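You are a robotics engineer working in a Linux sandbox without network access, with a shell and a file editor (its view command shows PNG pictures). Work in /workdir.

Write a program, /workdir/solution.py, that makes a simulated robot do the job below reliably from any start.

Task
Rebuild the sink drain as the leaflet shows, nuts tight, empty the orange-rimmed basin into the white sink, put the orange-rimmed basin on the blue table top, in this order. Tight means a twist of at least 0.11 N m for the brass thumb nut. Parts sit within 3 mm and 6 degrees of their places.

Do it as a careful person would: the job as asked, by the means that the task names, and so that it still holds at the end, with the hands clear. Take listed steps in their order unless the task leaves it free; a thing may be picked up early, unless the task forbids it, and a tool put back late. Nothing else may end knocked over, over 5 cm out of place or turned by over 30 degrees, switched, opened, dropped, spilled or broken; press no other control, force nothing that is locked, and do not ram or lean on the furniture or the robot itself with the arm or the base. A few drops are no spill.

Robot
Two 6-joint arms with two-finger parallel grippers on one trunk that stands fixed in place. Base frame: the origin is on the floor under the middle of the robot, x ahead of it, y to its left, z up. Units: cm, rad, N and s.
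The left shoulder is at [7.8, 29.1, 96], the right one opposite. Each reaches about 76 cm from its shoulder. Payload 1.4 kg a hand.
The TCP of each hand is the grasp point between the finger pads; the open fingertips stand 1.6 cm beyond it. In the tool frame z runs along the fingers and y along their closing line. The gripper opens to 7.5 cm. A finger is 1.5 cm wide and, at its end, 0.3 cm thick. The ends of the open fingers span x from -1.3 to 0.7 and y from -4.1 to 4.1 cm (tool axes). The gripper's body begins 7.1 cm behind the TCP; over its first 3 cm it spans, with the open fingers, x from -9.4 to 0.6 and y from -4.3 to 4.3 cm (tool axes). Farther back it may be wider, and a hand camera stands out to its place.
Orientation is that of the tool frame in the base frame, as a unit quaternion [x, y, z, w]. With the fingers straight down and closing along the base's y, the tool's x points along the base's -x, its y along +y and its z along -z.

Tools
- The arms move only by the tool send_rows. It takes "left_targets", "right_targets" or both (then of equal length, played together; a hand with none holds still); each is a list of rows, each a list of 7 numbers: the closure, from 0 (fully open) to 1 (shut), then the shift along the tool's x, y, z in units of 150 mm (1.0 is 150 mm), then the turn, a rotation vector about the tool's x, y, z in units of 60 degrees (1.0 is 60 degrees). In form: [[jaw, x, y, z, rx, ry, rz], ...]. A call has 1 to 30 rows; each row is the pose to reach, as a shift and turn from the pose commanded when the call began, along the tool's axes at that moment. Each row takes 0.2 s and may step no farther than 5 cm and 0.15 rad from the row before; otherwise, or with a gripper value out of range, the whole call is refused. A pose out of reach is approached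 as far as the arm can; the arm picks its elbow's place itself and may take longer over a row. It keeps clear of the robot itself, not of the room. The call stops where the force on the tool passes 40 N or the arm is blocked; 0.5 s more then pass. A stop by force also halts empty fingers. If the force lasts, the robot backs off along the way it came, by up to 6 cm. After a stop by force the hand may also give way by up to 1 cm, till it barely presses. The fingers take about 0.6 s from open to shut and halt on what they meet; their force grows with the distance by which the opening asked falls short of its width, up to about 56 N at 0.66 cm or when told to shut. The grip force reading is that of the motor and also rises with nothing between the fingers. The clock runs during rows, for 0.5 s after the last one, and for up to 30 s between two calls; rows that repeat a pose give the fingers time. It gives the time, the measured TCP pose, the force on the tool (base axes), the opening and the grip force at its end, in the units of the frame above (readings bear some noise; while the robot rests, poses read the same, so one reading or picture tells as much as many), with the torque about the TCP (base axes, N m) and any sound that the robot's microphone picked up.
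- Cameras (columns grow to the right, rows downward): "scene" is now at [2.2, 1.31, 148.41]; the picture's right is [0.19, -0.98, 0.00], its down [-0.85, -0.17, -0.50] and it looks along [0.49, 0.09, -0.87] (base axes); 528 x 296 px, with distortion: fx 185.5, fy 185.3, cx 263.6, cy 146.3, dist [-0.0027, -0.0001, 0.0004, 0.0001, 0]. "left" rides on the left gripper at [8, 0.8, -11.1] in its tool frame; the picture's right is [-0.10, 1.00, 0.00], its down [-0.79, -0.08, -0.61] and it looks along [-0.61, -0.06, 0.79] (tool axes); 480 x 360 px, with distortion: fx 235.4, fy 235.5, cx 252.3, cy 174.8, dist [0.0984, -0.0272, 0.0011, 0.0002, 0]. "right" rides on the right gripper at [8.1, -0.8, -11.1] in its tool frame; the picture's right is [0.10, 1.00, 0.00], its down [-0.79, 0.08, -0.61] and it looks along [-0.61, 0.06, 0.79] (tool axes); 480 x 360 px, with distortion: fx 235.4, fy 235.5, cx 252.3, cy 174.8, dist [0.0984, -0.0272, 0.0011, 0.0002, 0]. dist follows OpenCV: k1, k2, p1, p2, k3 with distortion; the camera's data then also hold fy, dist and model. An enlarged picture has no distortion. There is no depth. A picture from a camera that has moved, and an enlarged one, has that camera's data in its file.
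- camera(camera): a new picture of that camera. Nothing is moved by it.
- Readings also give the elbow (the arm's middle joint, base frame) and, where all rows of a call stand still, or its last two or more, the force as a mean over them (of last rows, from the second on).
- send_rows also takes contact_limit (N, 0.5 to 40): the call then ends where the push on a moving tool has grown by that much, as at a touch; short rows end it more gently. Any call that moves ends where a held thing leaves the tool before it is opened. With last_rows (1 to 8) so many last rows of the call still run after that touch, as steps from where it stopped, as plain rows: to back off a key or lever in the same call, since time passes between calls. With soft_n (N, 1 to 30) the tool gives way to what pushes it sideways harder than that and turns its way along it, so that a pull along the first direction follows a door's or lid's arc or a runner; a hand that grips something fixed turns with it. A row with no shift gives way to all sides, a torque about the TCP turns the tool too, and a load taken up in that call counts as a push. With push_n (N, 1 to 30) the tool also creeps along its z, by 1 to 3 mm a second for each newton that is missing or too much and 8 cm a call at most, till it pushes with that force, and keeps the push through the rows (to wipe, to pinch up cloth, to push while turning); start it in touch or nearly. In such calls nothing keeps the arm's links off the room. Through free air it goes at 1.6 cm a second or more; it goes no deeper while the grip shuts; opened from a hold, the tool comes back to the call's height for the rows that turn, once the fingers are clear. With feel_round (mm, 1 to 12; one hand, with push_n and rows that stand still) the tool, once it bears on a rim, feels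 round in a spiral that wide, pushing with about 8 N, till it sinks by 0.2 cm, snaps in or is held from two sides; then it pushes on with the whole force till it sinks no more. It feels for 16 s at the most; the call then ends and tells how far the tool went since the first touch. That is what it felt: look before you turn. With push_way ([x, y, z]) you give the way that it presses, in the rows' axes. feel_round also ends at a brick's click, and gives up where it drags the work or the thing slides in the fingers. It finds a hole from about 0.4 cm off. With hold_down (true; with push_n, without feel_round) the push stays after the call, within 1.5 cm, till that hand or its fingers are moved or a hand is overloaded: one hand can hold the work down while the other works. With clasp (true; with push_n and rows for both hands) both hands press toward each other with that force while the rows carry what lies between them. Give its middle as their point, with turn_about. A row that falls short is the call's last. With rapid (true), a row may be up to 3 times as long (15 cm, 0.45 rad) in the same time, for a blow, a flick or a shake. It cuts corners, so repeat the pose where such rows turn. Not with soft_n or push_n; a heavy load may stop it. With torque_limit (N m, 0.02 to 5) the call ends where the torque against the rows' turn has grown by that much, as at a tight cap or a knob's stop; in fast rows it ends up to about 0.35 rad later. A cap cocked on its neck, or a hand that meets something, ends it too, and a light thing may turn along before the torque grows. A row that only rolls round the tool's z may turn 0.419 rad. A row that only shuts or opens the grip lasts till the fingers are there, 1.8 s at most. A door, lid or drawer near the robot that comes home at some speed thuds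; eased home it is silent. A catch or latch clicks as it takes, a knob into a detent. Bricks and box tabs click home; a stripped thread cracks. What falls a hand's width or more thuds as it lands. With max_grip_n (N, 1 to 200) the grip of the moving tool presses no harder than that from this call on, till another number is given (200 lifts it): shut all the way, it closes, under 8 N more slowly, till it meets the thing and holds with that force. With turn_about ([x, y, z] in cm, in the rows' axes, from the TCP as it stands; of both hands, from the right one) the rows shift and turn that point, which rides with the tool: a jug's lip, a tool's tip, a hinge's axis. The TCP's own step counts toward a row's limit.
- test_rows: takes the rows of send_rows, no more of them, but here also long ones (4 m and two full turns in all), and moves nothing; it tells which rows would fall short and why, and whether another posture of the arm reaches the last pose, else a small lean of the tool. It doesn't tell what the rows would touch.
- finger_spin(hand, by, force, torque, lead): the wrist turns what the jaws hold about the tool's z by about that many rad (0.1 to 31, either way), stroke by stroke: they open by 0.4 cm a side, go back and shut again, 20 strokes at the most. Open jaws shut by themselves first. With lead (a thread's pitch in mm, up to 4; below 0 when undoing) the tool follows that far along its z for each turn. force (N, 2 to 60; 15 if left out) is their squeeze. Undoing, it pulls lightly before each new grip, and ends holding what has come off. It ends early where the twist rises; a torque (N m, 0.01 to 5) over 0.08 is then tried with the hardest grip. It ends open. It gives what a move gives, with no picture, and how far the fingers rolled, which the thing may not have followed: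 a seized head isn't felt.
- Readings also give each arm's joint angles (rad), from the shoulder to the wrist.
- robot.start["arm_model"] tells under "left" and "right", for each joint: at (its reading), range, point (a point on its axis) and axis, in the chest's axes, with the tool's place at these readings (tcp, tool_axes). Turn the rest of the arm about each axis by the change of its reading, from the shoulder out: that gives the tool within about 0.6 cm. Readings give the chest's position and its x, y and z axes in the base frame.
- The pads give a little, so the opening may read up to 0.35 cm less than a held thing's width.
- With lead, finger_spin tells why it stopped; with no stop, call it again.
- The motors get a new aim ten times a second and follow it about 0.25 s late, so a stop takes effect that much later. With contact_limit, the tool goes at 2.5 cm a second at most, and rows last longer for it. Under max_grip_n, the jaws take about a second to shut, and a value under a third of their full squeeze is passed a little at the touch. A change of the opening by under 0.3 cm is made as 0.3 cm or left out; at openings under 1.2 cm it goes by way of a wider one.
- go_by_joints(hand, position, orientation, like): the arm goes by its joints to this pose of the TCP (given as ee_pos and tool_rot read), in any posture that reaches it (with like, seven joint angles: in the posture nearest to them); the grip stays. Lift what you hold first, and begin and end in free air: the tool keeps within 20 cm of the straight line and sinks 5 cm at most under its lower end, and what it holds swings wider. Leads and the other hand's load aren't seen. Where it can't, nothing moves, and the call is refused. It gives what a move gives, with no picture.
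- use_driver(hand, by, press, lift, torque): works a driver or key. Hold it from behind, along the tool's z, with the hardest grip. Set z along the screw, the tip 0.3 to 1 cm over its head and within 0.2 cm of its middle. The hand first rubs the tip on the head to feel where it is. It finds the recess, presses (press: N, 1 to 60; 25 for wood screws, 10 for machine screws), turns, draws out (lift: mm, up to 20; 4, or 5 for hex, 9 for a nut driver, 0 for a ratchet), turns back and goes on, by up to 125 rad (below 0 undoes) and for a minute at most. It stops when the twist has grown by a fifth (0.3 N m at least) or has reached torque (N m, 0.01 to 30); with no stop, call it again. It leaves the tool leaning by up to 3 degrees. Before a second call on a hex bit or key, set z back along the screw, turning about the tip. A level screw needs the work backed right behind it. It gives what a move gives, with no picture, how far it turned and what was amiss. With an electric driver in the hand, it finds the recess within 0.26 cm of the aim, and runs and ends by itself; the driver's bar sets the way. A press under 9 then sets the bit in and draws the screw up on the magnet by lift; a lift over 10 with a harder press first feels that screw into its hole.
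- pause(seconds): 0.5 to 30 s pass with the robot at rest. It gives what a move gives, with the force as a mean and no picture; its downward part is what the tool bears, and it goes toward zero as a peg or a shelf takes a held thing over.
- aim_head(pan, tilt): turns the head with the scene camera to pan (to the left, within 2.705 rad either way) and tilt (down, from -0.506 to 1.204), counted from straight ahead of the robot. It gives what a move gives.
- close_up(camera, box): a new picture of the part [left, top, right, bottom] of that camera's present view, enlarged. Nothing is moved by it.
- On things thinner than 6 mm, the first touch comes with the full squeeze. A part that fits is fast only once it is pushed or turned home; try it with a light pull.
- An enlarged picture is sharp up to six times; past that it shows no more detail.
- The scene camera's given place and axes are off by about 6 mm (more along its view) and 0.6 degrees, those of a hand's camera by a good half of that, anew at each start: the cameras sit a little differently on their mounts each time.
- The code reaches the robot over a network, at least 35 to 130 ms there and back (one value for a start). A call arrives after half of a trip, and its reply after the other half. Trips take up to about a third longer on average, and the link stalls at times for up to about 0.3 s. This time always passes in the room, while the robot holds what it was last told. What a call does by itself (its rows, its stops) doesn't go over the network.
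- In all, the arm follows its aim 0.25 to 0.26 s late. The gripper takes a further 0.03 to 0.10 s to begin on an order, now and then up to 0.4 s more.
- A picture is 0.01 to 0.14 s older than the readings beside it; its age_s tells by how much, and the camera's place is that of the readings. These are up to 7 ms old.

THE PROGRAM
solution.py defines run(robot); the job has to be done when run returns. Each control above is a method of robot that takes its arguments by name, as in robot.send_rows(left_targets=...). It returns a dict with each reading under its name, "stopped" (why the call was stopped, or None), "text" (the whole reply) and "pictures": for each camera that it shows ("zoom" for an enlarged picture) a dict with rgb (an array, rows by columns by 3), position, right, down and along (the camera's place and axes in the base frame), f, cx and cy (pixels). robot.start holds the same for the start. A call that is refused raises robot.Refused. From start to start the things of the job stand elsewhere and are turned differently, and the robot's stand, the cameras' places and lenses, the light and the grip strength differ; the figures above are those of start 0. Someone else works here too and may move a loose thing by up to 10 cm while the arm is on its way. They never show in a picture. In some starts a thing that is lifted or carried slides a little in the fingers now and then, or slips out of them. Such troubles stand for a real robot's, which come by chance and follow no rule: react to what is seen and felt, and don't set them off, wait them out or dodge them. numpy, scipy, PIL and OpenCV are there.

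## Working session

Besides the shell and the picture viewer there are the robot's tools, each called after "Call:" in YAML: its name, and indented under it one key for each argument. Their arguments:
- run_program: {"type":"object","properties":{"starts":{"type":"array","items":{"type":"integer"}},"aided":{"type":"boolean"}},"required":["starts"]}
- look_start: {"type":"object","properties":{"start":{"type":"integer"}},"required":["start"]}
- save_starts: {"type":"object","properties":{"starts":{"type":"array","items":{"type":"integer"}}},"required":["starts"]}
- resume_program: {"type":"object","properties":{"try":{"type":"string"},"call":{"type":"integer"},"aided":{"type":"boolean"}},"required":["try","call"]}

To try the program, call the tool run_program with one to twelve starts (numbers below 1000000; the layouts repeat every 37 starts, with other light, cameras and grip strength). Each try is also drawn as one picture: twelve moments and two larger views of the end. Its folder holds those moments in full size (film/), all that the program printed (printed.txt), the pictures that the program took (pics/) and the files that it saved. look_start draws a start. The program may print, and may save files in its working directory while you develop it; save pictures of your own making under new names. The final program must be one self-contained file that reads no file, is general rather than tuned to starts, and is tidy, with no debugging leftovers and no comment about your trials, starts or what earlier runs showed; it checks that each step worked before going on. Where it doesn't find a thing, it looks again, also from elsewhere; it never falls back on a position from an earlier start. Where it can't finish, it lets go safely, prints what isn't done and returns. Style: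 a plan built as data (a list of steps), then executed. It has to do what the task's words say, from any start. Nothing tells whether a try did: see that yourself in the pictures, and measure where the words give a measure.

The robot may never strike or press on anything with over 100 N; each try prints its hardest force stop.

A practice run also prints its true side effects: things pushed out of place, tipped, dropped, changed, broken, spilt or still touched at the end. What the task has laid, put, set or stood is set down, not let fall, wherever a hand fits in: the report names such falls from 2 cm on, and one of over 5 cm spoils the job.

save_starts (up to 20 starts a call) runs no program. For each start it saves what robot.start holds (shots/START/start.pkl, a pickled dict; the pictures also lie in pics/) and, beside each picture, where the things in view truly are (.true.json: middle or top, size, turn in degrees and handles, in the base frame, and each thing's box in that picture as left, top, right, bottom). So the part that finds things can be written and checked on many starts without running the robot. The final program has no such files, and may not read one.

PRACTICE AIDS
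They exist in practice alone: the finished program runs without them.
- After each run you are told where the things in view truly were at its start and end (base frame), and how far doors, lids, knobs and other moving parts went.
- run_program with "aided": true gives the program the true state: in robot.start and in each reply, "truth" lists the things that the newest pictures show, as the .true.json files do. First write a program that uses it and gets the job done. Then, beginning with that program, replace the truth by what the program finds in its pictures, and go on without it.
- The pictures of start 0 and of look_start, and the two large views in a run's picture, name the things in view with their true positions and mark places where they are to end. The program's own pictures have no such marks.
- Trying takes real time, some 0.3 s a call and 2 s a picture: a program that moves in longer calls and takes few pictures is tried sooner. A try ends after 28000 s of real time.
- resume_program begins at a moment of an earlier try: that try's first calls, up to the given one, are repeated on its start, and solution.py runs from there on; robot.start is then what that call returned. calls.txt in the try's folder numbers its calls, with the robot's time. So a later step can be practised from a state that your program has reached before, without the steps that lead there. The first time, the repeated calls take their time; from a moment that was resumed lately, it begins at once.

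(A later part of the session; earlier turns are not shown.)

```bash
cd /workdir/dev; cat src/e_parts.py
```

```text
# ------------------------------------------------------------------ choosing grips

LEANS = np.r_[-0.35, -0.25, -0.15, np.arange(-0.05, 0.71, 0.05)]
TURNS = np.arange(-1.6, 1.61, 0.2)      # of the hand's heading, from the line of the arm
NEVER = 1000.0


def strain(site, hand, kind, pose, foot):
    """How awkward it is to have the hand at this pose on a part; NEVER if it cannot be there."""
    room = hand.room(pose)
    if room > 0.02:
        room = min(room, hand.room(pose.shifted(UP * (PARTS[kind].height + 2.5))))
    if room <= 0.02:
        return NEVER
    clear = site.clearance(pose, max(PARTS[kind].free_gap, PARTS[kind].grip_gap), but=foot)
    if clear < -0.1:
        return NEVER
    sight = foot + np.linspace(0.15, 0.8, 8)[:, None] * (pose(hand.mount.p) - foot)
    turned = wrap(heading_of(pose) - hand.bearing(foot))
    return float(1.5 * ramp(room, 0.25, 0.02) ** 2 + 2.0 * ramp(clear, 2.0, -0.1) ** 2 + 0.15 * turned ** 2
                 + 0.6 * ramp(site.off_parts(sight, but=foot), 1.5, -0.5))


def holding(held, foot, heading):
    """The hand's pose that has a held part upright at a place."""
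    R = swing(FINGERS_DOWN @ held.axis, UP) @ FINGERS_DOWN
    R = rot_z(heading - heading_of(Pose(R=R))) @ R
    return Pose(foot - R @ held.p, R)


def headings_at(hand, kind, held, foot, keyed):
    """The headings that a part may be set down with; the grate's holes must meet the studs."""
    if not (keyed and kind == "grate"):
        return hand.bearing(foot) + TURNS
    turned = wrap(np.pi / 2 - (holding(held, foot, 0.0) @ held).yaw - hand.bearing(foot), np.pi)
    return hand.bearing(foot) + np.array([turned, turned - np.copysign(np.pi, turned)])


def way_in(site, hand, kind, held, target):
    """The best way to put a part in as it is held: its strain, the heading, and the height to let go at."""
    part, best = PARTS[kind], (NEVER, 0.0, 0.0)
    gap = part.grip_gap - 0.45 if part.hollow else 2.4
    level = holding(held, target, hand.bearing(target))
    drop = next((d for d in np.arange(0.1, part.drop + 0.01, 0.1)
                 if site.bore_clearance(level.shifted(UP * (part.seat + d)), gap)[0] > -0.05), None)
    if drop is None:
        return best
    drop = max(drop, 3.0) if kind == "ball" else drop
    for heading in headings_at(hand, kind, held, target, True):
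        pose = holding(held, target + UP * (part.seat + drop), heading)
        cost = strain(site, hand, kind, pose, target) + 0.3 * drop
        if cost < best[0] and hand.room(pose.shifted(UP * (3.5 - part.seat - drop))) > 0.02:
            cost += 0.0 if kind == "nut" else 1.5 * ramp(site.bore_clearance(pose, gap)[1], 0.6, -0.2)
            best = min(best, (cost, heading, part.seat + drop))
    return best


def ball_holds(held):
    """A ball is the same at any lean of the fingers."""
    centre = held(BALL_RADIUS * UP)
    return [Pose(centre, hand_axes(0.0, lean).T) @ Pose(-BALL_RADIUS * UP) for lean in LEANS[4:]]


def best_grip(site, hand, kind, place, target=None):
    """The best grip on a part, with which it can be put in if a target is given: its strain, heading and lean."""
    best = (NEVER, 0.0, 0.0)
    for lean in sorted(LEANS, key=lambda lean: abs(lean - 0.35)):
        awkward, onward = 4.0 * (lean - 0.35) ** 2, None
        for heading in hand.bearing(place.p) + TURNS:
            pose = place.with_yaw(0.0) @ grip_pose(kind, heading, lean)
            cost = awkward + strain(site, hand, kind, pose, place.p)
            if cost < best[0] and target is not None and kind != "ball":
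                if onward is None or kind == "grate":
                    onward = way_in(site, hand, kind, pose.inverse() @ place, target)[0]
                cost += onward
            best = min(best, (cost, heading, lean))
    return best


def best_hand(site, kind, place, target=None):
    """The hand that grips a part best, and that grip; None if neither can."""
    grips = [(best_grip(site, hand, kind, place, target), hand) for hand in site.hands.values()]
    grip, hand = min(grips, key=lambda choice: choice[0][0])
    return (hand, grip) if grip[0] < NEVER else None


# ------------------------------------------------------------------ taking a part

def sight_part(hand, kind, place, spread):
    """The pose of a part that stands near a place, from the hand's camera; None if it is not there."""
    part = PARTS[kind]
    view = hand.look(drum(place.p, part.radius + 0.5 + 3 * spread, part.height))
    guess = place
    if spread > 0.5:
        places = grid(place.p[:2] - 10, place.p[:2] + 10, place.p[2], 0.2)
        foot, score = best_patch(places, patch_scores(view, kind, places) * (level_distance(places, place.p) < 3.5))
        guess = Pose(foot, place.R) if score > 0.4 else place
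    found = fit(view, kind, guess, min(spread, 0.5), 0.03)
    if not found.good():
        return None
    if kind != "grate":
        return found.pose
    holes = find_holes(view, found.pose)
    return None if holes is None else found.pose.with_yaw(holes)


def sight_held(hand, view):
    """Bring up to date how the part sits in the hand.  True if the picture shows it."""
    still, slid = (fit(view, hand.load, view.tool @ hand.held, spread, 1e-3 if hand.load == "ball" else tilt)
                   for spread, tilt in ((0.08, 0.012), (0.5, 0.15)))
    found = slid if slid.support > still.support + 0.15 else still
    if found.good(0.4):
        holes = find_holes(view, found.pose, found.pose.yaw) if hand.load == "grate" else None
        hand.held = view.tool.inverse() @ (found.pose if holes is None else found.pose.with_yaw(holes))
    return found.good(0.4)


def across(hand, point):
    """The direction in which the arm's first joint moves a point."""
    return rot_z(hand.bearing(point))[:, 1]


def come_over(site, kind, index, target):
    """Choose a hand and a grip, and bring that hand over a loose part.  Gives them and the part's pose."""
    part, place = PARTS[kind], Pose(site.loose[index][1])
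    for _ in range(3):
        choice = best_hand(site, kind, place, target) or best_hand(site, kind, place)
        if choice is None:
            raise Trouble("no hand can grip the %s" % kind)
        hand, (_, heading, lean) = choice
        hand.ask_gap(part.free_gap)
        pose = place.with_yaw(0.0) @ grip_pose(kind, heading, lean)
        site.travel(hand, site.raised(hand, pose.shifted(across(hand, place.p)), place.p[2] + part.height + 3.2))
        seen = sight_part(hand, kind, place, 1.0)
        if seen is None:
            raise Trouble("the %s is not where it was seen" % kind)
        site.loose[index] = (kind, seen.p)
        pose = seen.with_yaw(0.0) @ grip_pose(kind, heading, lean)
        cost = strain(site, hand, kind, pose, seen.p)
        if kind == "grate" and abs(wrap(seen.yaw - place.yaw, np.pi)) > 0.1 or cost >= NEVER:
            place = Pose(seen.p, rot_z(seen.yaw))
            continue
        return hand, heading, lean, seen
    raise Trouble("no grip on the %s was found" % kind)


def take(site, kind, index, target):
    """Grip a loose part and lift it.  Gives the hand that has it."""
    part = PARTS[kind]
    hand, heading, lean, place = come_over(site, kind, index, target)

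    def grip():
        level = Pose(place.p) if place.tilt < 0.08 else place.with_yaw(0.0)
        return level @ grip_pose(kind, heading, lean)

    top = part.height - part.ends
    for height, slant in ((2.2, 0.6), (1.4, 0.35), (0.8, 0.15), (0.3, 0.0)):
        hand.creep(grip().shifted(UP * (top + height) + slant * across(hand, place.p)))
        if height == 0.8:
            place = sight_part(hand, kind, place, 0.3)
            if place is None:
                raise Trouble("the %s is not where it was seen" % kind)
    for height in np.linspace(top + 0.3, 0.0, int(top / 0.8) + 2)[1:]:
        miss = hand.creep(grip().shifted(UP * height), gain=(0.5, 0.5, 0.3))
    if miss[2] < -0.4:
        raise Trouble("the fingers did not get down to the %s" % kind)
    hand.load, hand.held = kind, hand.pose().inverse() @ place
    hand.held.p[1] = -0.5 * part.height * hand.held.axis[1]
    hand.set_gap(part.grip_gap, max_grip_n=200)
    if not hand.holds():
        raise Trouble("the fingers missed the %s" % kind)
    del site.loose[index]
    hand.move(hand.goal.shifted(UP * 1.5), 4.0, rest=1)
    if not hand.holds():
        raise Trouble("the %s slipped out of the fingers" % kind)
    sight_held(hand, hand.look(drum(place.p + 1.5 * UP, part.radius + 1.2, part.height)))
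    return hand


def let_go(site, hand, height):
    """Free the part and draw the fingers up to a height."""
    kind, hand.load = hand.load, None
    if kind == "ball":
        hand.set_gap(2.45)
    if kind is not None:
        hand.set_gap(1.2 if kind == "ball" and hand.goal(TIP)[2] < FLOOR_Z else PARTS[kind].free_gap)
    site.rise(hand, height)


def set_aside(site, hand, target=None):
    """Stand the held part on the sink's floor, where it can be gripped anew for putting it in."""
    kind, part = hand.load, PARTS[hand.load]
    choices = []
    for angle in np.radians([180, 150, 210, 120, 240, 90, 270, 65]):
        foot = site.drain + (FLANGE_RADIUS + 1.6 + part.radius) * rot_z(angle)[:, 0]
        body = drum(foot, part.radius, part.height)
        if min(site.off_furniture(body), site.off_parts(body) - 1.5) > 1.0:
            cost, heading = min((strain(site, hand, kind, holding(hand.held, foot, h), foot), h)
                                for h in headings_at(hand, kind, hand.held, foot, False))
            if cost < NEVER:
                yaw = (holding(hand.held, foot, heading) @ hand.held).yaw
                onward = best_hand(site, kind, Pose(foot, rot_z(yaw)), target) if target is not None else None
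                choices.append((cost + (20.0 if onward is None else onward[1][0]), heading, foot))
    if not choices:
        raise Trouble("there is no place to set the %s down" % kind)
    _, heading, foot = min(choices, key=lambda choice: choice[0])
    site.travel(hand, holding(hand.held, foot + 2.2 * UP + 0.6 * across(hand, foot), heading))
    sight_held(hand, hand.look(drum(foot + 2.2 * UP, part.radius + 1.8, part.height)))
    for height, slant, gain in ((1.4, 0.3, 0.5), (0.7, 0.1, 0.5), (0.25, 0.0, 0.3), (-0.15, 0.0, 0.0)):
        hand.creep(holding(hand.held, foot + height * UP + slant * across(hand, foot), heading), hand.held.p, gain)
    let_go(site, hand, FLOOR_Z + part.height + 3.0)
    site.loose.append((kind, foot))


# ------------------------------------------------------------------ putting a part in

def sight_drain(site, hand, view, drain):
    """Where the drain is for this picture, the arm's small errors being different in each posture."""
    solids = [] if hand.load is None else [
        drum_solid(view.tool @ hand.held, PARTS[hand.load].radius + 0.1, PARTS[hand.load].height * (hand.load != "grate") + 0.4)]
    found = fit(view, "flange", Pose(drain), 0.3, 0.01, lambda points: ~hidden_by(solids, view.camera.p, points))
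    return found.pose.p if found.good(0.5, 0.3) and norm(found.pose.p - site.drain) < 1.2 else drain


def feel_in(hand, pose_at, height):
    """Circle with a light push, wider and wider, till the part sinks below the height it is caught at."""
    for radius in (0.25, 0.4, 0.55, 0.7):
        hand.follow([pose_at(height - 0.45).shifted(radius * out) for out in circle(1.0, n=10)[list(range(10)) + [0]]], 3.0)
        if not hand.holds():
            break
        if hand.pose()(hand.held.p)[2] < pose_at(height)(hand.held.p)[2] - 0.3:
            return True
    return False


def lower_in(site, hand, offset, heading, last):
    """Bring the held part over its place and down to a height.  Gives the drain's place as last seen."""
    kind, part, drain = hand.load, PARTS[hand.load], site.drain

    def pose_at(height, slant=0.0):
        turned = min(headings_at(hand, kind, hand.held, drain, True), key=lambda h: abs(h - heading))
        foot = drain + offset + height * UP + slant * across(hand, drain)
        return holding(hand.held, foot, turned if kind == "grate" else heading)

    start, seen = max(part.entry, STUD_TOP - 0.6), False
    site.travel(hand, pose_at(start + 3.0, 1.0))
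    for height, slant in ((2.3, 0.75), (1.7, 0.55), (1.2, 0.35), (0.8, 0.18), (0.45, 0.0)):
        hand.creep(pose_at(start + height, slant), hand.held.p)
        if height in (1.7, 0.8):
            view = hand.look(np.vstack([drum(drain, 6.0, 0.0), drum(drain + offset + UP * (start + height), part.radius, part.height)]))
            seen |= sight_held(hand, view)
            drain = sight_drain(site, hand, view, drain)
    if not seen:
        raise Trouble("the %s is not seen in the fingers" % kind)
    height, felt = start + 0.45, 0
    while height > last + 0.01:
        height = max(last, height - (0.5 if height > part.entry + 0.1 else 1.0))
        miss = hand.creep(pose_at(height), hand.held.p, (0.5, 0.5, 0.0))
        if not hand.holds():
            raise Trouble("the %s slipped out of the fingers" % kind)
        if miss[2] < -0.45:
            felt, caught = felt + 1, height - miss[2]
            if caught < last + 0.6 and kind != "nut":
                break
            if felt > 2 or not feel_in(hand, pose_at, caught):
                site.rise(hand, hand.goal(TIP)[2] + start + 2.0 - height)
                raise Trouble("the %s does not go in" % kind)
            height = caught - 0.3
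    return drain


def in_sight(drain, eye, points):
    """Which points the drain's steps do not hide."""
    seen = np.ones(len(points), bool)
    for radius, z in BORE:
        share = (drain[2] + z - points[:, 2:]) / (eye[2] - points[:, 2:])
        seen &= (share[:, 0] <= 0) | (level_distance(points + share * (eye - points), drain) < radius - 0.05)
    return seen


def is_seated(site, hand, kind, offset):
    """Whether the hand's camera shows a part at its place in the drain."""
    part = PARTS[kind]
    view = hand.look(drum(site.drain, 6.0, 1.5))
    drain = sight_drain(site, hand, view, site.drain)
    seat = drain + offset + part.seat * UP
    if kind == "ball":
        points = seat + np.vstack([circle(r, z, 12) for r, z in ((0.3, 2.1), (0.6, 1.9), (0.6, 1.2))])
        seen = in_sight(drain, view.camera.p, points)
        return seen.any() and looks_like(kind, view.colours(view.pixels(points[seen]))).mean() > 0.4
    found = fit(view, kind, Pose(seat), 0.2, 0.04, lambda points: in_sight(drain, view.camera.p, points))
    return (found.good(0.5, 0.15) and found.pose.tilt < 0.09 and level_distance(found.pose.p, seat) < 0.5
            and abs(found.pose.p[2] - seat[2]) < 0.4)


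def fetch(site, kind, target):
    """Find a part and take it.  Gives the hand that has it."""
    site.survey()
    if not any(other == kind for other, _ in site.loose):
        site.search(kind)
    choices = [(level_distance(foot, site.drain), k) for k, (other, foot) in enumerate(site.loose) if other == kind]
    if not choices:
        raise Trouble("the %s was not found" % kind)
    return take(site, kind, min(choices)[1], target)


def put_in(site, kind, stud=None):
    """Fetch a part and seat it in the drain, a nut on one of the studs."""
    offset = np.zeros(3) if stud is None else STUDS[stud]
    target, tries, failures = site.drain + offset, 0, []
    while len(failures) < 7:
        try:
            hand = next((one for one in site.hands.values() if one.holds()), None)
            if hand is None:
                hand, tries = fetch(site, kind, target), 0
            holds = ball_holds(hand.held) if kind == "ball" else [hand.held]
            (cost, heading, last), held = min(((way_in(site, hand, kind, h, target), h) for h in holds), key=lambda w: w[0])
            tries += 1
            if cost >= NEVER or tries > 2:
                set_aside(site, hand, target)
                raise Trouble("the %s needs another grip" % kind)
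            hand.held = held
            lower_in(site, hand, offset, heading, last)
            let_go(site, hand, FLOOR_Z + (11.0 if kind == "ball" else 6.0))
            if not is_seated(site, hand, kind, offset):
                raise Trouble("the %s is not seated" % kind)
            site.fitted.append(kind)
            return
        except Trouble as trouble:
            failures.append(trouble)
            for one in site.hands.values():
                if not one.holds():
                    let_go(site, one, one.goal(TIP)[2] + 2.0 * (one.goal(TIP)[2] < 82))
    raise failures[-1]


# ------------------------------------------------------------------ tightening a nut

PITCH = 0.08
NUT_GRIP = 26.0         # N; the fingers then slip on the nut long before its thread can strip
NUT_TORQUE = 0.16       # N m


def on_nut(foot, heading, lean):
    return grip_pose("nut", heading, lean).shifted(foot)


def best_stroke(site, foot):
    """The hand, lean and headings of the widest clockwise stroke about a stud."""
    best = (0.0,)
    for hand in site.hands.values():
        for lean in (0.3, 0.22, 0.38, 0.14, 0.46):
            run = []
            for heading in hand.bearing(foot) + np.arange(1.4, -1.41, -0.1):
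                pose = on_nut(foot, heading, lean)
                free = hand.room(pose) > 0.08 and site.clearance(pose, 3.2) > 1.2
                run = run + [heading] if free else []
                merit = 0.1 * len(run) - 2 * abs(lean - 0.3) + 0.3 * (hand.name == "left")
                if len(run) > 5 and merit > best[0]:
                    best = (merit, hand, lean, run)
    if len(best) == 1:
        raise Trouble("no hand can turn the nut")
    return best[1:]


def tighten(site, stud):
    """Run a nut down its stud, stroke by stroke, till it twice resists the given torque."""
    part, drain = PARTS["nut"], site.drain
    hand, lean, headings = best_stroke(site, drain + STUDS[stud] - 0.3 * UP)
    middle, turned, stops = len(headings) // 2, 0.0, 0

    def pose_at(heading, height=0.0, slant=0.0):
        sunk = min(0.5, PITCH * turned / (2 * np.pi))
        return on_nut(drain + STUDS[stud] + UP * (part.seat - sunk + height) + slant * across(hand, drain), heading, lean)

    hand.ask_gap(part.free_gap)
    site.travel(hand, pose_at(headings[middle], 3.4, 0.8))
    for height, slant in ((2.5, 0.5), (1.8, 0.25), (1.2, 0.1), (0.6, 0.0), (0.0, 0.0)):
        hand.creep(pose_at(headings[middle], height, slant))
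        if height == 1.8:
            drain = sight_drain(site, hand, hand.look(drum(drain, 6.0, 1.5)), drain)
    while stops < 2:
        if turned > 2 * np.pi * 12:
            raise Trouble("the nut does not get tight")
        hand.ask_gap(part.free_gap)
        back = [h for h in headings if h > heading_of(hand.goal)][::-1]
        hand.follow([hand.goal] + [pose_at(h) for h in back or headings[:1]], 12.0)
        hand.creep(pose_at(headings[0]))
        hand.ask_gap(0.0)
        whole = hand.follow([pose_at(h) for h in headings], 12.0, max_grip_n=NUT_GRIP, torque_limit=NUT_TORQUE)
        if not 1.3 < hand.gap < 2.0:
            raise Trouble("the nut is not between the fingers")
        turned += headings[0] - heading_of(hand.pose())
        stops = 0 if whole else stops + 1
    hand.set_gap(part.free_gap, max_grip_n=200)
    site.rise(hand, FLOOR_Z + 6.0)
```

```bash
cd /workdir/dev; cat src/f_basin.py; cat wrap.py dbg.py s1.py s2.py
```

```text
# ------------------------------------------------------------------ the basin

BASIN_SHAPE = np.vstack([circle(BASIN_RADIUS, 10.2, 24), circle(14.5, BASIN_HEIGHT, 24), circle(12.2, 5.0, 24), circle(10.7, 0, 24)])
LIP = np.array([14.0, 0.0, 11.5])
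CARRY_Z = 80.0
POUR_Z = 70.5
FULL_TILT = 1.65
POUR_STEP = 0.035
RIM_DEPTH = 4.0

# which way round the fingers are, the grip's angle from the lip, and the lip's direction when the tilt begins and ends
POURS = [(sign, grip, first + shift, last + shift)
         for sign, grip, first, last in ((1, -120, -82, -82), (1, -105, -75, -75), (1, 90, 60, 112), (1, 105, 75, 112),
                                         (-1, -90, -45, -45), (-1, 120, 160, 160), (-1, 105, 150, 150))
         for shift in (-30, -15, 0, 15, 30)]


def rim_grip(sign, depth=RIM_DEPTH):
    """The tool's pose astride the rim on the basin's x axis, slanting in under its skirt."""
    along = np.array([-np.sin(0.65), 0.0, -np.cos(0.65)])
    closing = sign * np.array([np.cos(0.65), 0.0, -np.sin(0.65)])
    R = np.c_[np.cross(closing, along), closing, along] @ rot_y(-0.36)
    return Pose(np.array([14.2, 0.0, 10.85]) + depth * along, R) @ Pose(-TIP)


def basin_margin(site, hand, basin, held):
    """Above 0 where the arm can hold the basin at a pose, and both keep clear of everything."""
    tool = basin @ held.inverse()
    q = hand.joints_for(tool)
    if joint_room(q) < 0:
        return -1.0
    joints = chain(hand.side, q)[0]
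    arm = np.vstack([np.linspace(joints[k], joints[k + 1], 6) for k in (1, 2, 3)])
    shape, body = basin(BASIN_SHAPE), tool(BODY_POINTS)

    def off_tap(points):
        off = points - site.drain - TAP
        return np.linalg.norm(np.c_[np.minimum(off[:, 0], 0), off[:, 1], off[:, 2] - np.clip(off[:, 2], 0, 5)], axis=1).min()

    clear = min(off_tap(shape) - 1.5, off_tap(body) - 1.5, off_tap(arm) - 5.0, site.before_leaflet(shape).min(),
                (np.abs(shape) - CHEST).max(1).min(), shape[:, 0].min() - 12.0, body_clearance(hand.side, tool),
                body[:, 2].min() - RIM_Z - 1.5, arm[:, 2].min() - RIM_Z - 6.0,
                np.linalg.norm(shape[:, None] - arm, axis=-1).min() - 5.0)
    return min(joint_room(q), clear / 15)


def tilted(site, pour, lip, tilt):
    """The basin's pose, its x axis through the grip, with its lip over a point of the sink."""
    grip, first, last = np.radians(pour[1:])
    R = rot_z(first + (last - first) * tilt / FULL_TILT) @ rot_y(tilt)
    basin = Pose(site.drain + np.r_[lip, 0.0] - R @ LIP, R @ rot_z(grip))
    points = basin(BASIN_SHAPE)
    least = np.maximum(max(POUR_Z, CARRY_Z - 10 * tilt), RIM_Z + 3.0 - 2.0 * np.maximum(0, site.in_sink(points) - 2.5))
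    return basin.shifted(UP * (least - points[:, 2]).max())


def between(first, last):
    """Even steps from one pose of the basin to another."""
    return first.steps_to(last, 5.0, 0.25)


def least_margin(site, hand, poses, held, floor=0.0):
    least = 1.0
    for pose in poses:
        least = min(least, basin_margin(site, hand, pose, held))
        if least <= floor:
            break
    return least


def plan_pour(site, hand, foot, tabs):
    """Where to grip the basin and how to tilt it, with the widest margins: direction of the grip, pour and lip."""
    pours = []
    for pour in POURS:
        held, best = rim_grip(pour[0]).inverse(), (0.0, None)
        for lip in [(x, y) for x in (-8, -4, 0, 5) for y in (-5, 0, 5)]:
            poses = (tilted(site, pour, lip, tilt) for tilt in (FULL_TILT, 0.0, 1.2, 0.8, 0.4, 1.0, 1.4))
            margin = least_margin(site, hand, poses, held, best[0])
            best = (margin, lip) if margin > best[0] else best
        pours.append((best[0] * (1.0 if pour[:2] == (-1, -90) else 0.4), pour, best[1]))
    best = (0.0, None)
    for margin, pour, lip in sorted(pours, key=lambda choice: -choice[0]):
        if margin <= best[0]:
            break
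        held, over_sink = rim_grip(pour[0]).inverse(), tilted(site, pour, lip, 0.0)
        for yaw in np.arange(-np.pi, np.pi, 0.15):
            place = Pose(foot, rot_z(yaw))
            if abs(wrap(yaw - tabs, np.pi)) > 0.55 and hand.room(place @ rim_grip(pour[0], -5.0)) > 0.05:
                lifted = place.shifted(UP * (CARRY_Z - TABLE_Z))
                merit = (min(margin, least_margin(site, hand, [place, lifted] + between(lifted, over_sink), held, best[0]))
                         - 0.01 * abs(wrap(yaw - over_sink.yaw)))
                best = (merit, (yaw, pour, lip)) if merit > best[0] else best
    if best[1] is None:
        raise Trouble("the arm cannot pour from where the basin stands")
    return best[1]


def basin_in(site, view):
    """The foot of the basin that a picture shows on the table, or None."""
    places = grid(site.drain[:2] - (45, 85), site.drain[:2] + (50, 10), TABLE_Z, 0.5)
    foot, score = best_patch(places, patch_scores(view, "basin", places))
    if score < 0.3:
        return None
    found = fit(view, "basin", fit(view, "basin", Pose(foot), 0.8, 0.02).pose, 0.4, 0.02)
    return found.pose.p if found.good() and found.pose.tilt < 0.1 and abs(found.pose.p[2] - TABLE_Z) < 3.5 else None


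def find_basin(site):
    for reach in (0, 15):
        view = site.head_view(site.drain[0] + np.array([-25 - reach, 28 + reach]),
                              site.drain[1] + np.array([-68, -15 + reach]), [TABLE_Z, TABLE_Z + BASIN_HEIGHT])
        foot = basin_in(site, view)
        if foot is not None:
            return np.r_[foot[:2], TABLE_Z]
    raise Trouble("the basin was not found")


def sight_rim(hand, basin, spread, tilt):
    """The basin's pose from the part of its rim that the hand's camera sees; None if it is not there."""
    found = fit(hand.look(), "basin", basin, spread, tilt)
    return found.pose if found.good(0.5, 0.1) else None


def grip_basin(site):
    """Shut the right hand on the basin's rim.  Gives the pour that this grip was chosen for."""
    hand = site.hands["right"]
    foot = find_basin(site)
    hand.ask_gap(5.0)
    site.go_to_see(hand, foot + BASIN_HEIGHT * UP, 0.0, 0.8, 36.0)
    view = hand.look()
    foot = basin_in(site, view)
    if foot is None:
        raise Trouble("the basin is not where it was seen")
    yaw, pour, lip = plan_pour(site, hand, foot, find_tabs(view, foot))
    place = Pose(foot, rot_z(yaw))
    site.travel(hand, place @ rim_grip(pour[0], -5.0))
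    hand.creep(place @ rim_grip(pour[0], -3.5))
    seen = sight_rim(hand, place, 0.5, 0.01)
    if seen is None or norm(seen.p - place.p) > 2.5:
        raise Trouble("the basin is not where it was seen")
    place = Pose(seen.p, place.R)
    for depth in (-2.0, 0.0, 2.0, RIM_DEPTH):
        miss = hand.creep(place @ rim_grip(pour[0], depth))
    site.basin, hand.held = place, hand.pose().inverse() @ place
    hand.set_gap(0.0, rows=3, max_grip_n=200)
    if norm(miss) > 0.8 or not 1.0 < hand.gap < 3.2:
        release_basin(site)
        raise Trouble("the fingers missed the basin's rim")
    hand.load = "basin"
    return pour, lip


def release_basin(site):
    hand = site.hands["right"]
    hand.load, hand.sag = None, np.zeros(6)
    hand.set_gap(5.0, rows=3)
    hand.move(hand.goal.shifted(site.basin.R @ (rim_grip(1, -5.0).p - rim_grip(1).p)), 5.0)


def carry(hand, poses, speed=6.0):
    """Take the basin through poses."""
    for pose in poses:
        done = hand.bear(pose @ hand.held.inverse(), speed) or hand.bear(pose @ hand.held.inverse(), speed)
        if not hand.holds():
            raise Trouble("the basin slipped out of the fingers")
        if not done:
            raise Trouble("the arm was stopped with the basin")


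def sight_basin_held(site, hand):
    """See with the head's camera whether the basin has swung in the fingers, and take that into account."""
    basin = hand.pose() @ hand.held
    view = site.enlarged(basin(BASIN_SHAPE) * 1.2 - 0.2 * basin.p)
    found = fit(view, "basin", fit(view, "basin", basin, 1.5, 0.08).pose, 0.6, 0.03)
    if found.good(0.45) and norm(found.pose.axis - basin.axis) > 0.04:
        hand.held = hand.pose().inverse() @ basin.turned(swing(basin.axis, found.pose.axis), hand.pose().p)


def empty_basin(site):
    hand = site.hands["right"]
    for attempt in range(4):
        try:
            pour, lip = grip_basin(site)
            break
        except Trouble:
            if attempt == 3:
                raise
    lifted = site.basin.shifted(UP * (CARRY_Z - TABLE_Z))
    carry(hand, [site.basin.shifted(UP * height) for height in (0.7, 1.4, 2.1, 2.8, 3.6, 4.6)] + [lifted], 3.0)
    sight_basin_held(site, hand)
    carry(hand, between(lifted, tilted(site, pour, lip, 0.0)))
    sight_basin_held(site, hand)
    tilts = np.r_[0.2, 0.4, 0.55, 0.7, np.arange(0.8, 1.45, POUR_STEP), 1.5, FULL_TILT]
    carry(hand, [tilted(site, pour, lip, tilt) for tilt in tilts], 4.0)
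    site.link.call("pause", seconds=3.0)
    sight_basin_held(site, hand)
    reached = (hand.pose() @ hand.held).tilt
    carry(hand, [tilted(site, pour, lip, tilt) for tilt in np.linspace(FULL_TILT, 0.0, 8)[1:]])
    if reached < 1.5:
        raise Trouble("the basin could not be tilted far enough")


def put_basin_down(site):
    """Set the basin down where it stood, and check that it stands there."""
    hand = site.hands["right"]
    sight_basin_held(site, hand)
    carry(hand, between(hand.goal @ hand.held, site.basin.shifted(UP * (CARRY_Z - TABLE_Z))))
    sight_basin_held(site, hand)
    carry(hand, [site.basin.shifted(UP * height) for height in (4.0, 2.4, 1.2, 0.6)], 3.0)
    sag = hand.sag
    for share in (0.66, 0.33, 0.0):
        hand.sag = share * sag
        hand.move(site.basin @ hand.held.inverse(), 3.0, rest=1)
    release_basin(site)
    foot = find_basin(site)
    if abs(foot[1] - site.drain[1]) > TABLE_SIDE - 5 or site.in_sink(foot) > -8:
        raise Trouble("the basin does not stand on the table top")

# ---- logging wrappers
def short(x):
    if isinstance(x, Site): return ''
    if isinstance(x, Hand): return x.name[0].upper()
    if isinstance(x, View): return 'p%s' % x.index
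    if isinstance(x, Pose): return 'P%s t%.2f' % (x.p, x.tilt)
    if isinstance(x, float): return '%.2f' % x
    if isinstance(x, (tuple, list)): return '(' + ' '.join(short(v) for v in x[:6]) + ')'
    if callable(x): return 'f'
    return str(x)
CUR = ['']
def tt():
    t = truth(None) if CALLS else {}
    return ' '.join('%s%s y%s t%s' % (n, np.array(t[n]['centre']), t[n]['yaw'], t[n]['tilt']) for n in t if n.rstrip('2') == CUR[0])
def logged(name, before=False):
    f = globals()[name]
    def g(*a, **k):
        if before: say('>', name, *[short(x) for x in a])
        t = time.process_time(); r = f(*a, **k); t = time.process_time() - t
        say('<', name, *([] if before else [short(x) for x in a]), '=', short(r), '(%.1fs)' % t if t > 1 else '', tt())
        return r
    globals()[name] = g
for _n in 'take lower_in let_go set_aside feel_in grip_basin release_basin'.split(): logged(_n, True)
for _n in 'best_hand sight_part sight_drain is_seated best_stroke plan_pour basin_in find_basin sight_rim find_studs find_holes'.split(): logged(_n)
def _tinit(self, *a):
    Exception.__init__(self, *a); say('TROUBLE', *a, tt())
Trouble.__init__ = _tinit
def method(cls, name, text):
    f = getattr(cls, name)
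    def g(self, *a, **k):
        r = f(self, *a, **k); say(name, text(self, r, *a), tt()); return r
    setattr(cls, name, g)
def heldtxt(h): return '' if h.load is None else 'held %s ax%s' % ((h.pose() @ h.held).p, np.degrees((h.pose() @ h.held).axis[:2]).round(1))
method(Hand, 'creep', lambda h, r, *a: '%s tip %s miss %s F %s gap %.2f %s' % (h.name[0], h.pose()(TIP), r, h.force.round(0), h.gap, heldtxt(h)))
method(Hand, 'bear', lambda h, r, *a: '%s miss %s %.3f sag %s F %s gap %.2f %s' % (r, a[0].p - h.pose().p, norm(turn_of(a[0].R @ h.pose().R.T)), h.sag, h.force.round(0), h.gap, heldtxt(h)))
method(Hand, 'set_gap', lambda h, r, *a: '%s %.2f -> %.2f %.0fN' % (h.name[0], a[0], h.gap, h.grip_force))
method(Hand, 'calibrate', lambda h, r, *a: '%s n%d %s %s' % (h.name[0], len(h.sightings), np.degrees(h.errors[:6]).round(1), h.errors[6:9]))
method(Hand, 'find_tips', lambda h, r, *a: '%s %s' % (r, h.tip_in_camera is not None and h.mount(h.tip_in_camera)))
_sbh = sight_basin_held
def sight_basin_held(site, hand):
    old = hand.held; _sbh(site, hand); f = FITS[-1]; say('sight_basin_held sup %.2f seen %.2f at %s ax%s' % (f['support'], f['seen'], f['pose'][1], np.degrees(f['pose'][2][:2, 2]).round(1)), 'CHANGED' if hand.held is not old else '', heldtxt(hand), tt())
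method(Site, 'survey', lambda s, r, *a: ' '.join('%s%s' % (k, p[:2].round(1)) for k, p in s.loose))
_sh = sight_held
def sight_held(hand, view):
    old = hand.held; r = _sh(hand, view); say('sight_held', r, 'p%s moved %s' % (view.index, hand.held.p - old.p), heldtxt(hand), 'yaw %.1f' % np.degrees((hand.pose() @ hand.held).yaw), tt()); return r
_follow = Hand.follow
def follow(self, poses, speed=12.0, rest=0, **o):
    r = _follow(self, poses, speed, rest, **o)
    if 'torque_limit' in o: say('stroke', r, 'heading %.2f gap %.2f grip %.0f T %s F %s z %.2f' % (heading_of(self.pose()), self.gap, self.grip_force, self.link.last[self.name + '_wrist_torque'], self.force.round(0), self.pose()(TIP)[2]), tt())
    return r
Hand.follow = follow
STEPS = None
BY_START = {}
EE = {0: (29.26, 16.11, 101.19), 1: (25.6, 47.2, 101.08), 2: (26.57, 45.55, 101.03), 3: (22.43, 49.99, 101.08), 4: (26.43, 46.28, 101.13), 5: (27.91, 43.58, 100.97), 6: (29.14, 16.3, 101.2), 7: (29.29, 16.16, 101.21), 8: (30.39, 13.89, 101.24), 9: (26.51, 6.74, 101.23), 10: (19.71, 52.44, 101.11), 11: (25.96, 46.25, 100.84), 12: (22.08, 49.94, 101.27), 13: (32.97, 31.69, 101.21), 14: (32.52, 22.45, 101.18), 15: (26.34, 45.67, 100.9), 16: (27.18, 44.62, 101.02), 17: (29.65, 15.38, 101.21), 18: (31.72, 23.6, 101.22), 19: (25.73, 9.0, 101.22)}
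STATE_NAME = None
def run(robot):
    try:
        site = Site(robot) if STATE is None else resumed(robot)
        steps = BY_START.get(min(EE, key=lambda k: norm(np.array(EE[k]) - robot.start['left_ee_pos'])), STEPS) if STATE is None else STEPS
        if isinstance(steps, tuple): steps, opts = steps; globals().update(opts)
        first = 0 if STATE is None else int(STATE_NAME)
        for k, (name, step, arguments) in enumerate(PLAN):
            if k < first or steps is not None and k not in steps: continue
            checkpoint(str(k), site); say('=====', name)
            CUR[0] = arguments[0] if step is put_in else 'nut' if step is tighten else 'basin' if 'basin' in name else ''
            try: step(site, *arguments)
            except Trouble as trouble:
                say('FAILED', name, trouble, loud=True); dump(); give_up(site); return
            dump()
        say('DONE', loud=True)
    except Exception:
        say(traceback.format_exc()[-900:], loud=True)
    finally: dump()

# ================= development wrapper (not part of the final program)
import pickle, time, traceback, copy
np.set_printoptions(precision=2, suppress=True, linewidth=220)
CALLS, FITS, NPIC, CHECK = [], [], [3], {}
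_call = Link.call
def call(self, control, **a):
    r = _call(self, control, **a)
    for p in r.get('pictures', {}).values():
        p['index'] = NPIC[0]; NPIC[0] += 1
    extra = [l for l in r['text'].split('\n') if not l.startswith(('left_', 'right_', 'chest', 'head', 'clock')) and 'joints allow' not in l and not (l.startswith('stops so far') and ';' not in l)] if 'left_ee_pos' in r else []
    CALLS.append((control, a, {k: v for k, v in r.items() if k not in ('pictures',)}))
    if extra: say('  >>', control, '; '.join(extra)[:260])
    return r
Link.call = call
def clock(): return next((c[2]['clock'] for c in CALLS[::-1] if 'clock' in c[2]), 0)
LINES = []
def say(*a, loud=False):
    line = '[%d %.0fs p%d] ' % (len(CALLS), clock(), NPIC[0] - 1) + ' '.join(str(x) if not isinstance(x, float) else '%.2f' % x for x in a)
    LINES.append(line)
    if loud or LOUD: print(line)
LOUD = False
_vinit = View.__init__
def vinit(self, picture, white=None):
    _vinit(self, picture, white); self.index = picture.get('index')
View.__init__ = vinit
_bal = View.balance
def bal(self, white): _bal(self, white); self.white = white
View.balance = bal
def pack(x):
    if isinstance(x, Pose): return ('Pose', x.p, x.R)
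    return x
def meta(view): return {k: pack(v) for k, v in view.__dict__.items() if k not in ('raw', 'image')}
_fit = fit
def fit(view, kind, guess, spread, tilt=0.02, mask=None, rims=None):
    f = _fit(view, kind, guess, spread, tilt, mask)
    FITS.append(dict(view=meta(view), kind=kind, guess=pack(guess), spread=spread, tilt=tilt, rims=rims and [tuple(r.__dict__.values()) for r in rims], pose=pack(f.pose), support=f.support, seen=f.seen, error=f.error, call=len(CALLS)))
    LINES.append('      fit#%d p%s %s at %s d %s tilt %s sup %.2f seen %.2f err %.2f' % (len(FITS) - 1, view.index, kind, f.pose.p, f.pose.p - guess.p, np.degrees(f.pose.axis[:2]).round(1), f.support, f.seen, f.error))
    return f
def truth(link):
    T = {}
    for t in CALLS[-1][2].get('truth', []) if CALLS else link.first.get('truth', []):
        n = t['name'].split()[-1]
        T[n + '2' if n in T else n] = t
    return T
def tr(link, n):
    t = truth(link).get(n)
    return None if t is None else (t['centre'], t['yaw'], t['tilt'])
def dump():
    pickle.dump(dict(calls=CALLS, fits=FITS, check=CHECK, npic=NPIC[0]), open('log.pkl', 'wb'))
    open('lines.txt', 'w').write('\n'.join(LINES) + '\n')
import base64, zlib
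def freeze(x, memo):
    if isinstance(x, Link): return ('@link',)
    if type(x).__module__ == Pose.__module__ and not isinstance(x, type):
        if id(x) in memo: return ('@ref', id(x))
        memo[id(x)] = x
        return ('@obj', id(x), type(x).__name__, {k: freeze(v, memo) for k, v in x.__dict__.items()})
    if isinstance(x, dict): return {k: freeze(v, memo) for k, v in x.items()}
    if isinstance(x, list): return [freeze(v, memo) for v in x]
    if isinstance(x, tuple): return ('@tuple', [freeze(v, memo) for v in x])
    return x
def thaw(x, link, memo):
    if isinstance(x, tuple):
        if x[0] == '@link': return link
        if x[0] == '@ref': return memo[x[1]]
        if x[0] == '@tuple': return tuple(thaw(v, link, memo) for v in x[1])
        o = memo[x[1]] = object.__new__(globals()[x[2]]); o.__dict__.update({k: thaw(v, link, memo) for k, v in x[3].items()}); return o
    if isinstance(x, dict): return {k: thaw(v, link, memo) for k, v in x.items()}
    if isinstance(x, list): return [thaw(v, link, memo) for v in x]
    return x
BASE = [0]
def checkpoint(name, site):
    CHECK[name] = dict(call=BASE[0] + len(CALLS), site=freeze(site, {}), last={k: v for k, v in site.link.last.items() if k not in ('pictures', 'text')},
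                       first={'pictures': {c: dict(p, rgb=np.zeros(p['rgb'].shape, np.uint8)) for c, p in site.link.first['pictures'].items()}})
    say('CHECK', name, 'call', BASE[0] + len(CALLS))
STATE = None
def resumed(robot):
    c = pickle.loads(zlib.decompress(base64.b64decode(STATE))); link = Link(robot); link.first = dict(c['first'], truth=robot.start.get('truth', []))
    link.last = robot.start if 'left_ee_pos' in robot.start else c['last']; BASE[0] = c['call']
    return thaw(c['site'], link, {})
B = [0, 1, 13, 14, 15]
BY_START = {2: (B, {}), 9: (B, dict(POUR_STEP=0.1)), 11: (B, dict(POUR_Z=78.0)), 12: (B, dict(POUR_STEP=0.015)), 5: (None, dict(POUR_Z=78.0, POUR_STEP=0.1))}
_rise = Site.rise
def rise(self, hand, height, speed=8.0):
    import inspect
    fr = inspect.currentframe().f_back
    if fr.f_code.co_name == 'tighten' and fr.f_locals['stud'] == 0:
        L = fr.f_locals; h0 = L['headings'][L['middle']]
        hand.follow([L['pose_at'](h) for h in L['headings'] if h0 <= h < heading_of(hand.goal)] + [L['pose_at'](h0)])
        hand.set_gap(0.0, max_grip_n=26)
        for k in range(14):
            hand.move(L['pose_at'](h0 - 0.02 * k), 3.0, rest=1); say('probe', k, 'heading %.3f gap %.2f' % (heading_of(hand.pose()) - h0, hand.gap), self.link.last[hand.name + '_wrist_torque'], tt())
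        hand.set_gap(3.2, max_grip_n=200)
    _rise(self, hand, height, speed)
Site.rise = rise
OPT = {241.7: (0, .035), 233.4: (1.5, .035), 232.0: (3, .035), 245.3: (4.5, .035), 217.3: (1.5, .015), 201.1: (3, .1), 199.8: (-1.5, .035), 188.2: (None, .1)}
def truelip(site):
    t = truth(None); b = t['basin']; d = np.array(t['top']['top'][:2] if 'top' in t['top'] else t['top']['centre'][:2]) - (11, 0)
    ax = (site.hands['right'].pose() @ site.hands['right'].held).axis; u = unit(ax[:2]); th = np.radians(b['tilt'])
    return (np.array(b['centre'][:2]) + u * (14 * np.cos(th) + 5.7 * np.sin(th)) - d).round(1), round(b['centre'][2] - 14 * np.sin(th) + 5.7 * np.cos(th), 1), b['tilt']
def run(robot):
    f = robot.start['pictures']['scene']['f']; d, step = OPT[min(OPT, key=lambda k: abs(k - f))]
    try:
        site = Site(robot); CUR[0] = 'basin'
        find_drain(site); calibrate(site, 'right')
        hand = site.hands['right']; left = site.hands['left']
        pour, lip = grip_basin(site)
        if d is not None: lip = -d * rot_z(np.radians(pour[2]))[:2, 0]
        say(d, step, pour, lip, [round(basin_margin(site, hand, tilted(site, pour, lip, t), hand.held), 2) for t in (0, .4, .8, 1.2, 1.65)], loud=True)
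        lifted = site.basin.shifted(UP * (CARRY_Z - TABLE_Z))
        carry(hand, [site.basin.shifted(UP * height) for height in (0.7, 1.4, 2.1, 2.8, 3.6, 4.6)] + [lifted], 3.0)
        carry(hand, between(lifted, tilted(site, pour, lip, 0.0)))
        L = []
        for k, tilt in enumerate(np.r_[0.2, 0.4, 0.55, 0.7, np.arange(0.8, 1.45, step), 1.5, FULL_TILT]):
            carry(hand, [tilted(site, pour, lip, tilt)], 4.0)
            if tilt > 0.9 and k % max(1, round(.1 / step)) == 0:
                hand.look(); site.enlarged(drum(site.drain, 20.0, 10.0)); L.append(truelip(site))
        site.link.call('pause', seconds=3.0)
        if d is None:
            for _ in range(4): site.link.call('pause', seconds=30.0)
        site.enlarged(drum(site.drain, 25.0, 10.0))
        say(*L[:5:2], loud=True)
    except Exception:
        say(traceback.format_exc()[-900:], loud=True)
    finally: dump()
```

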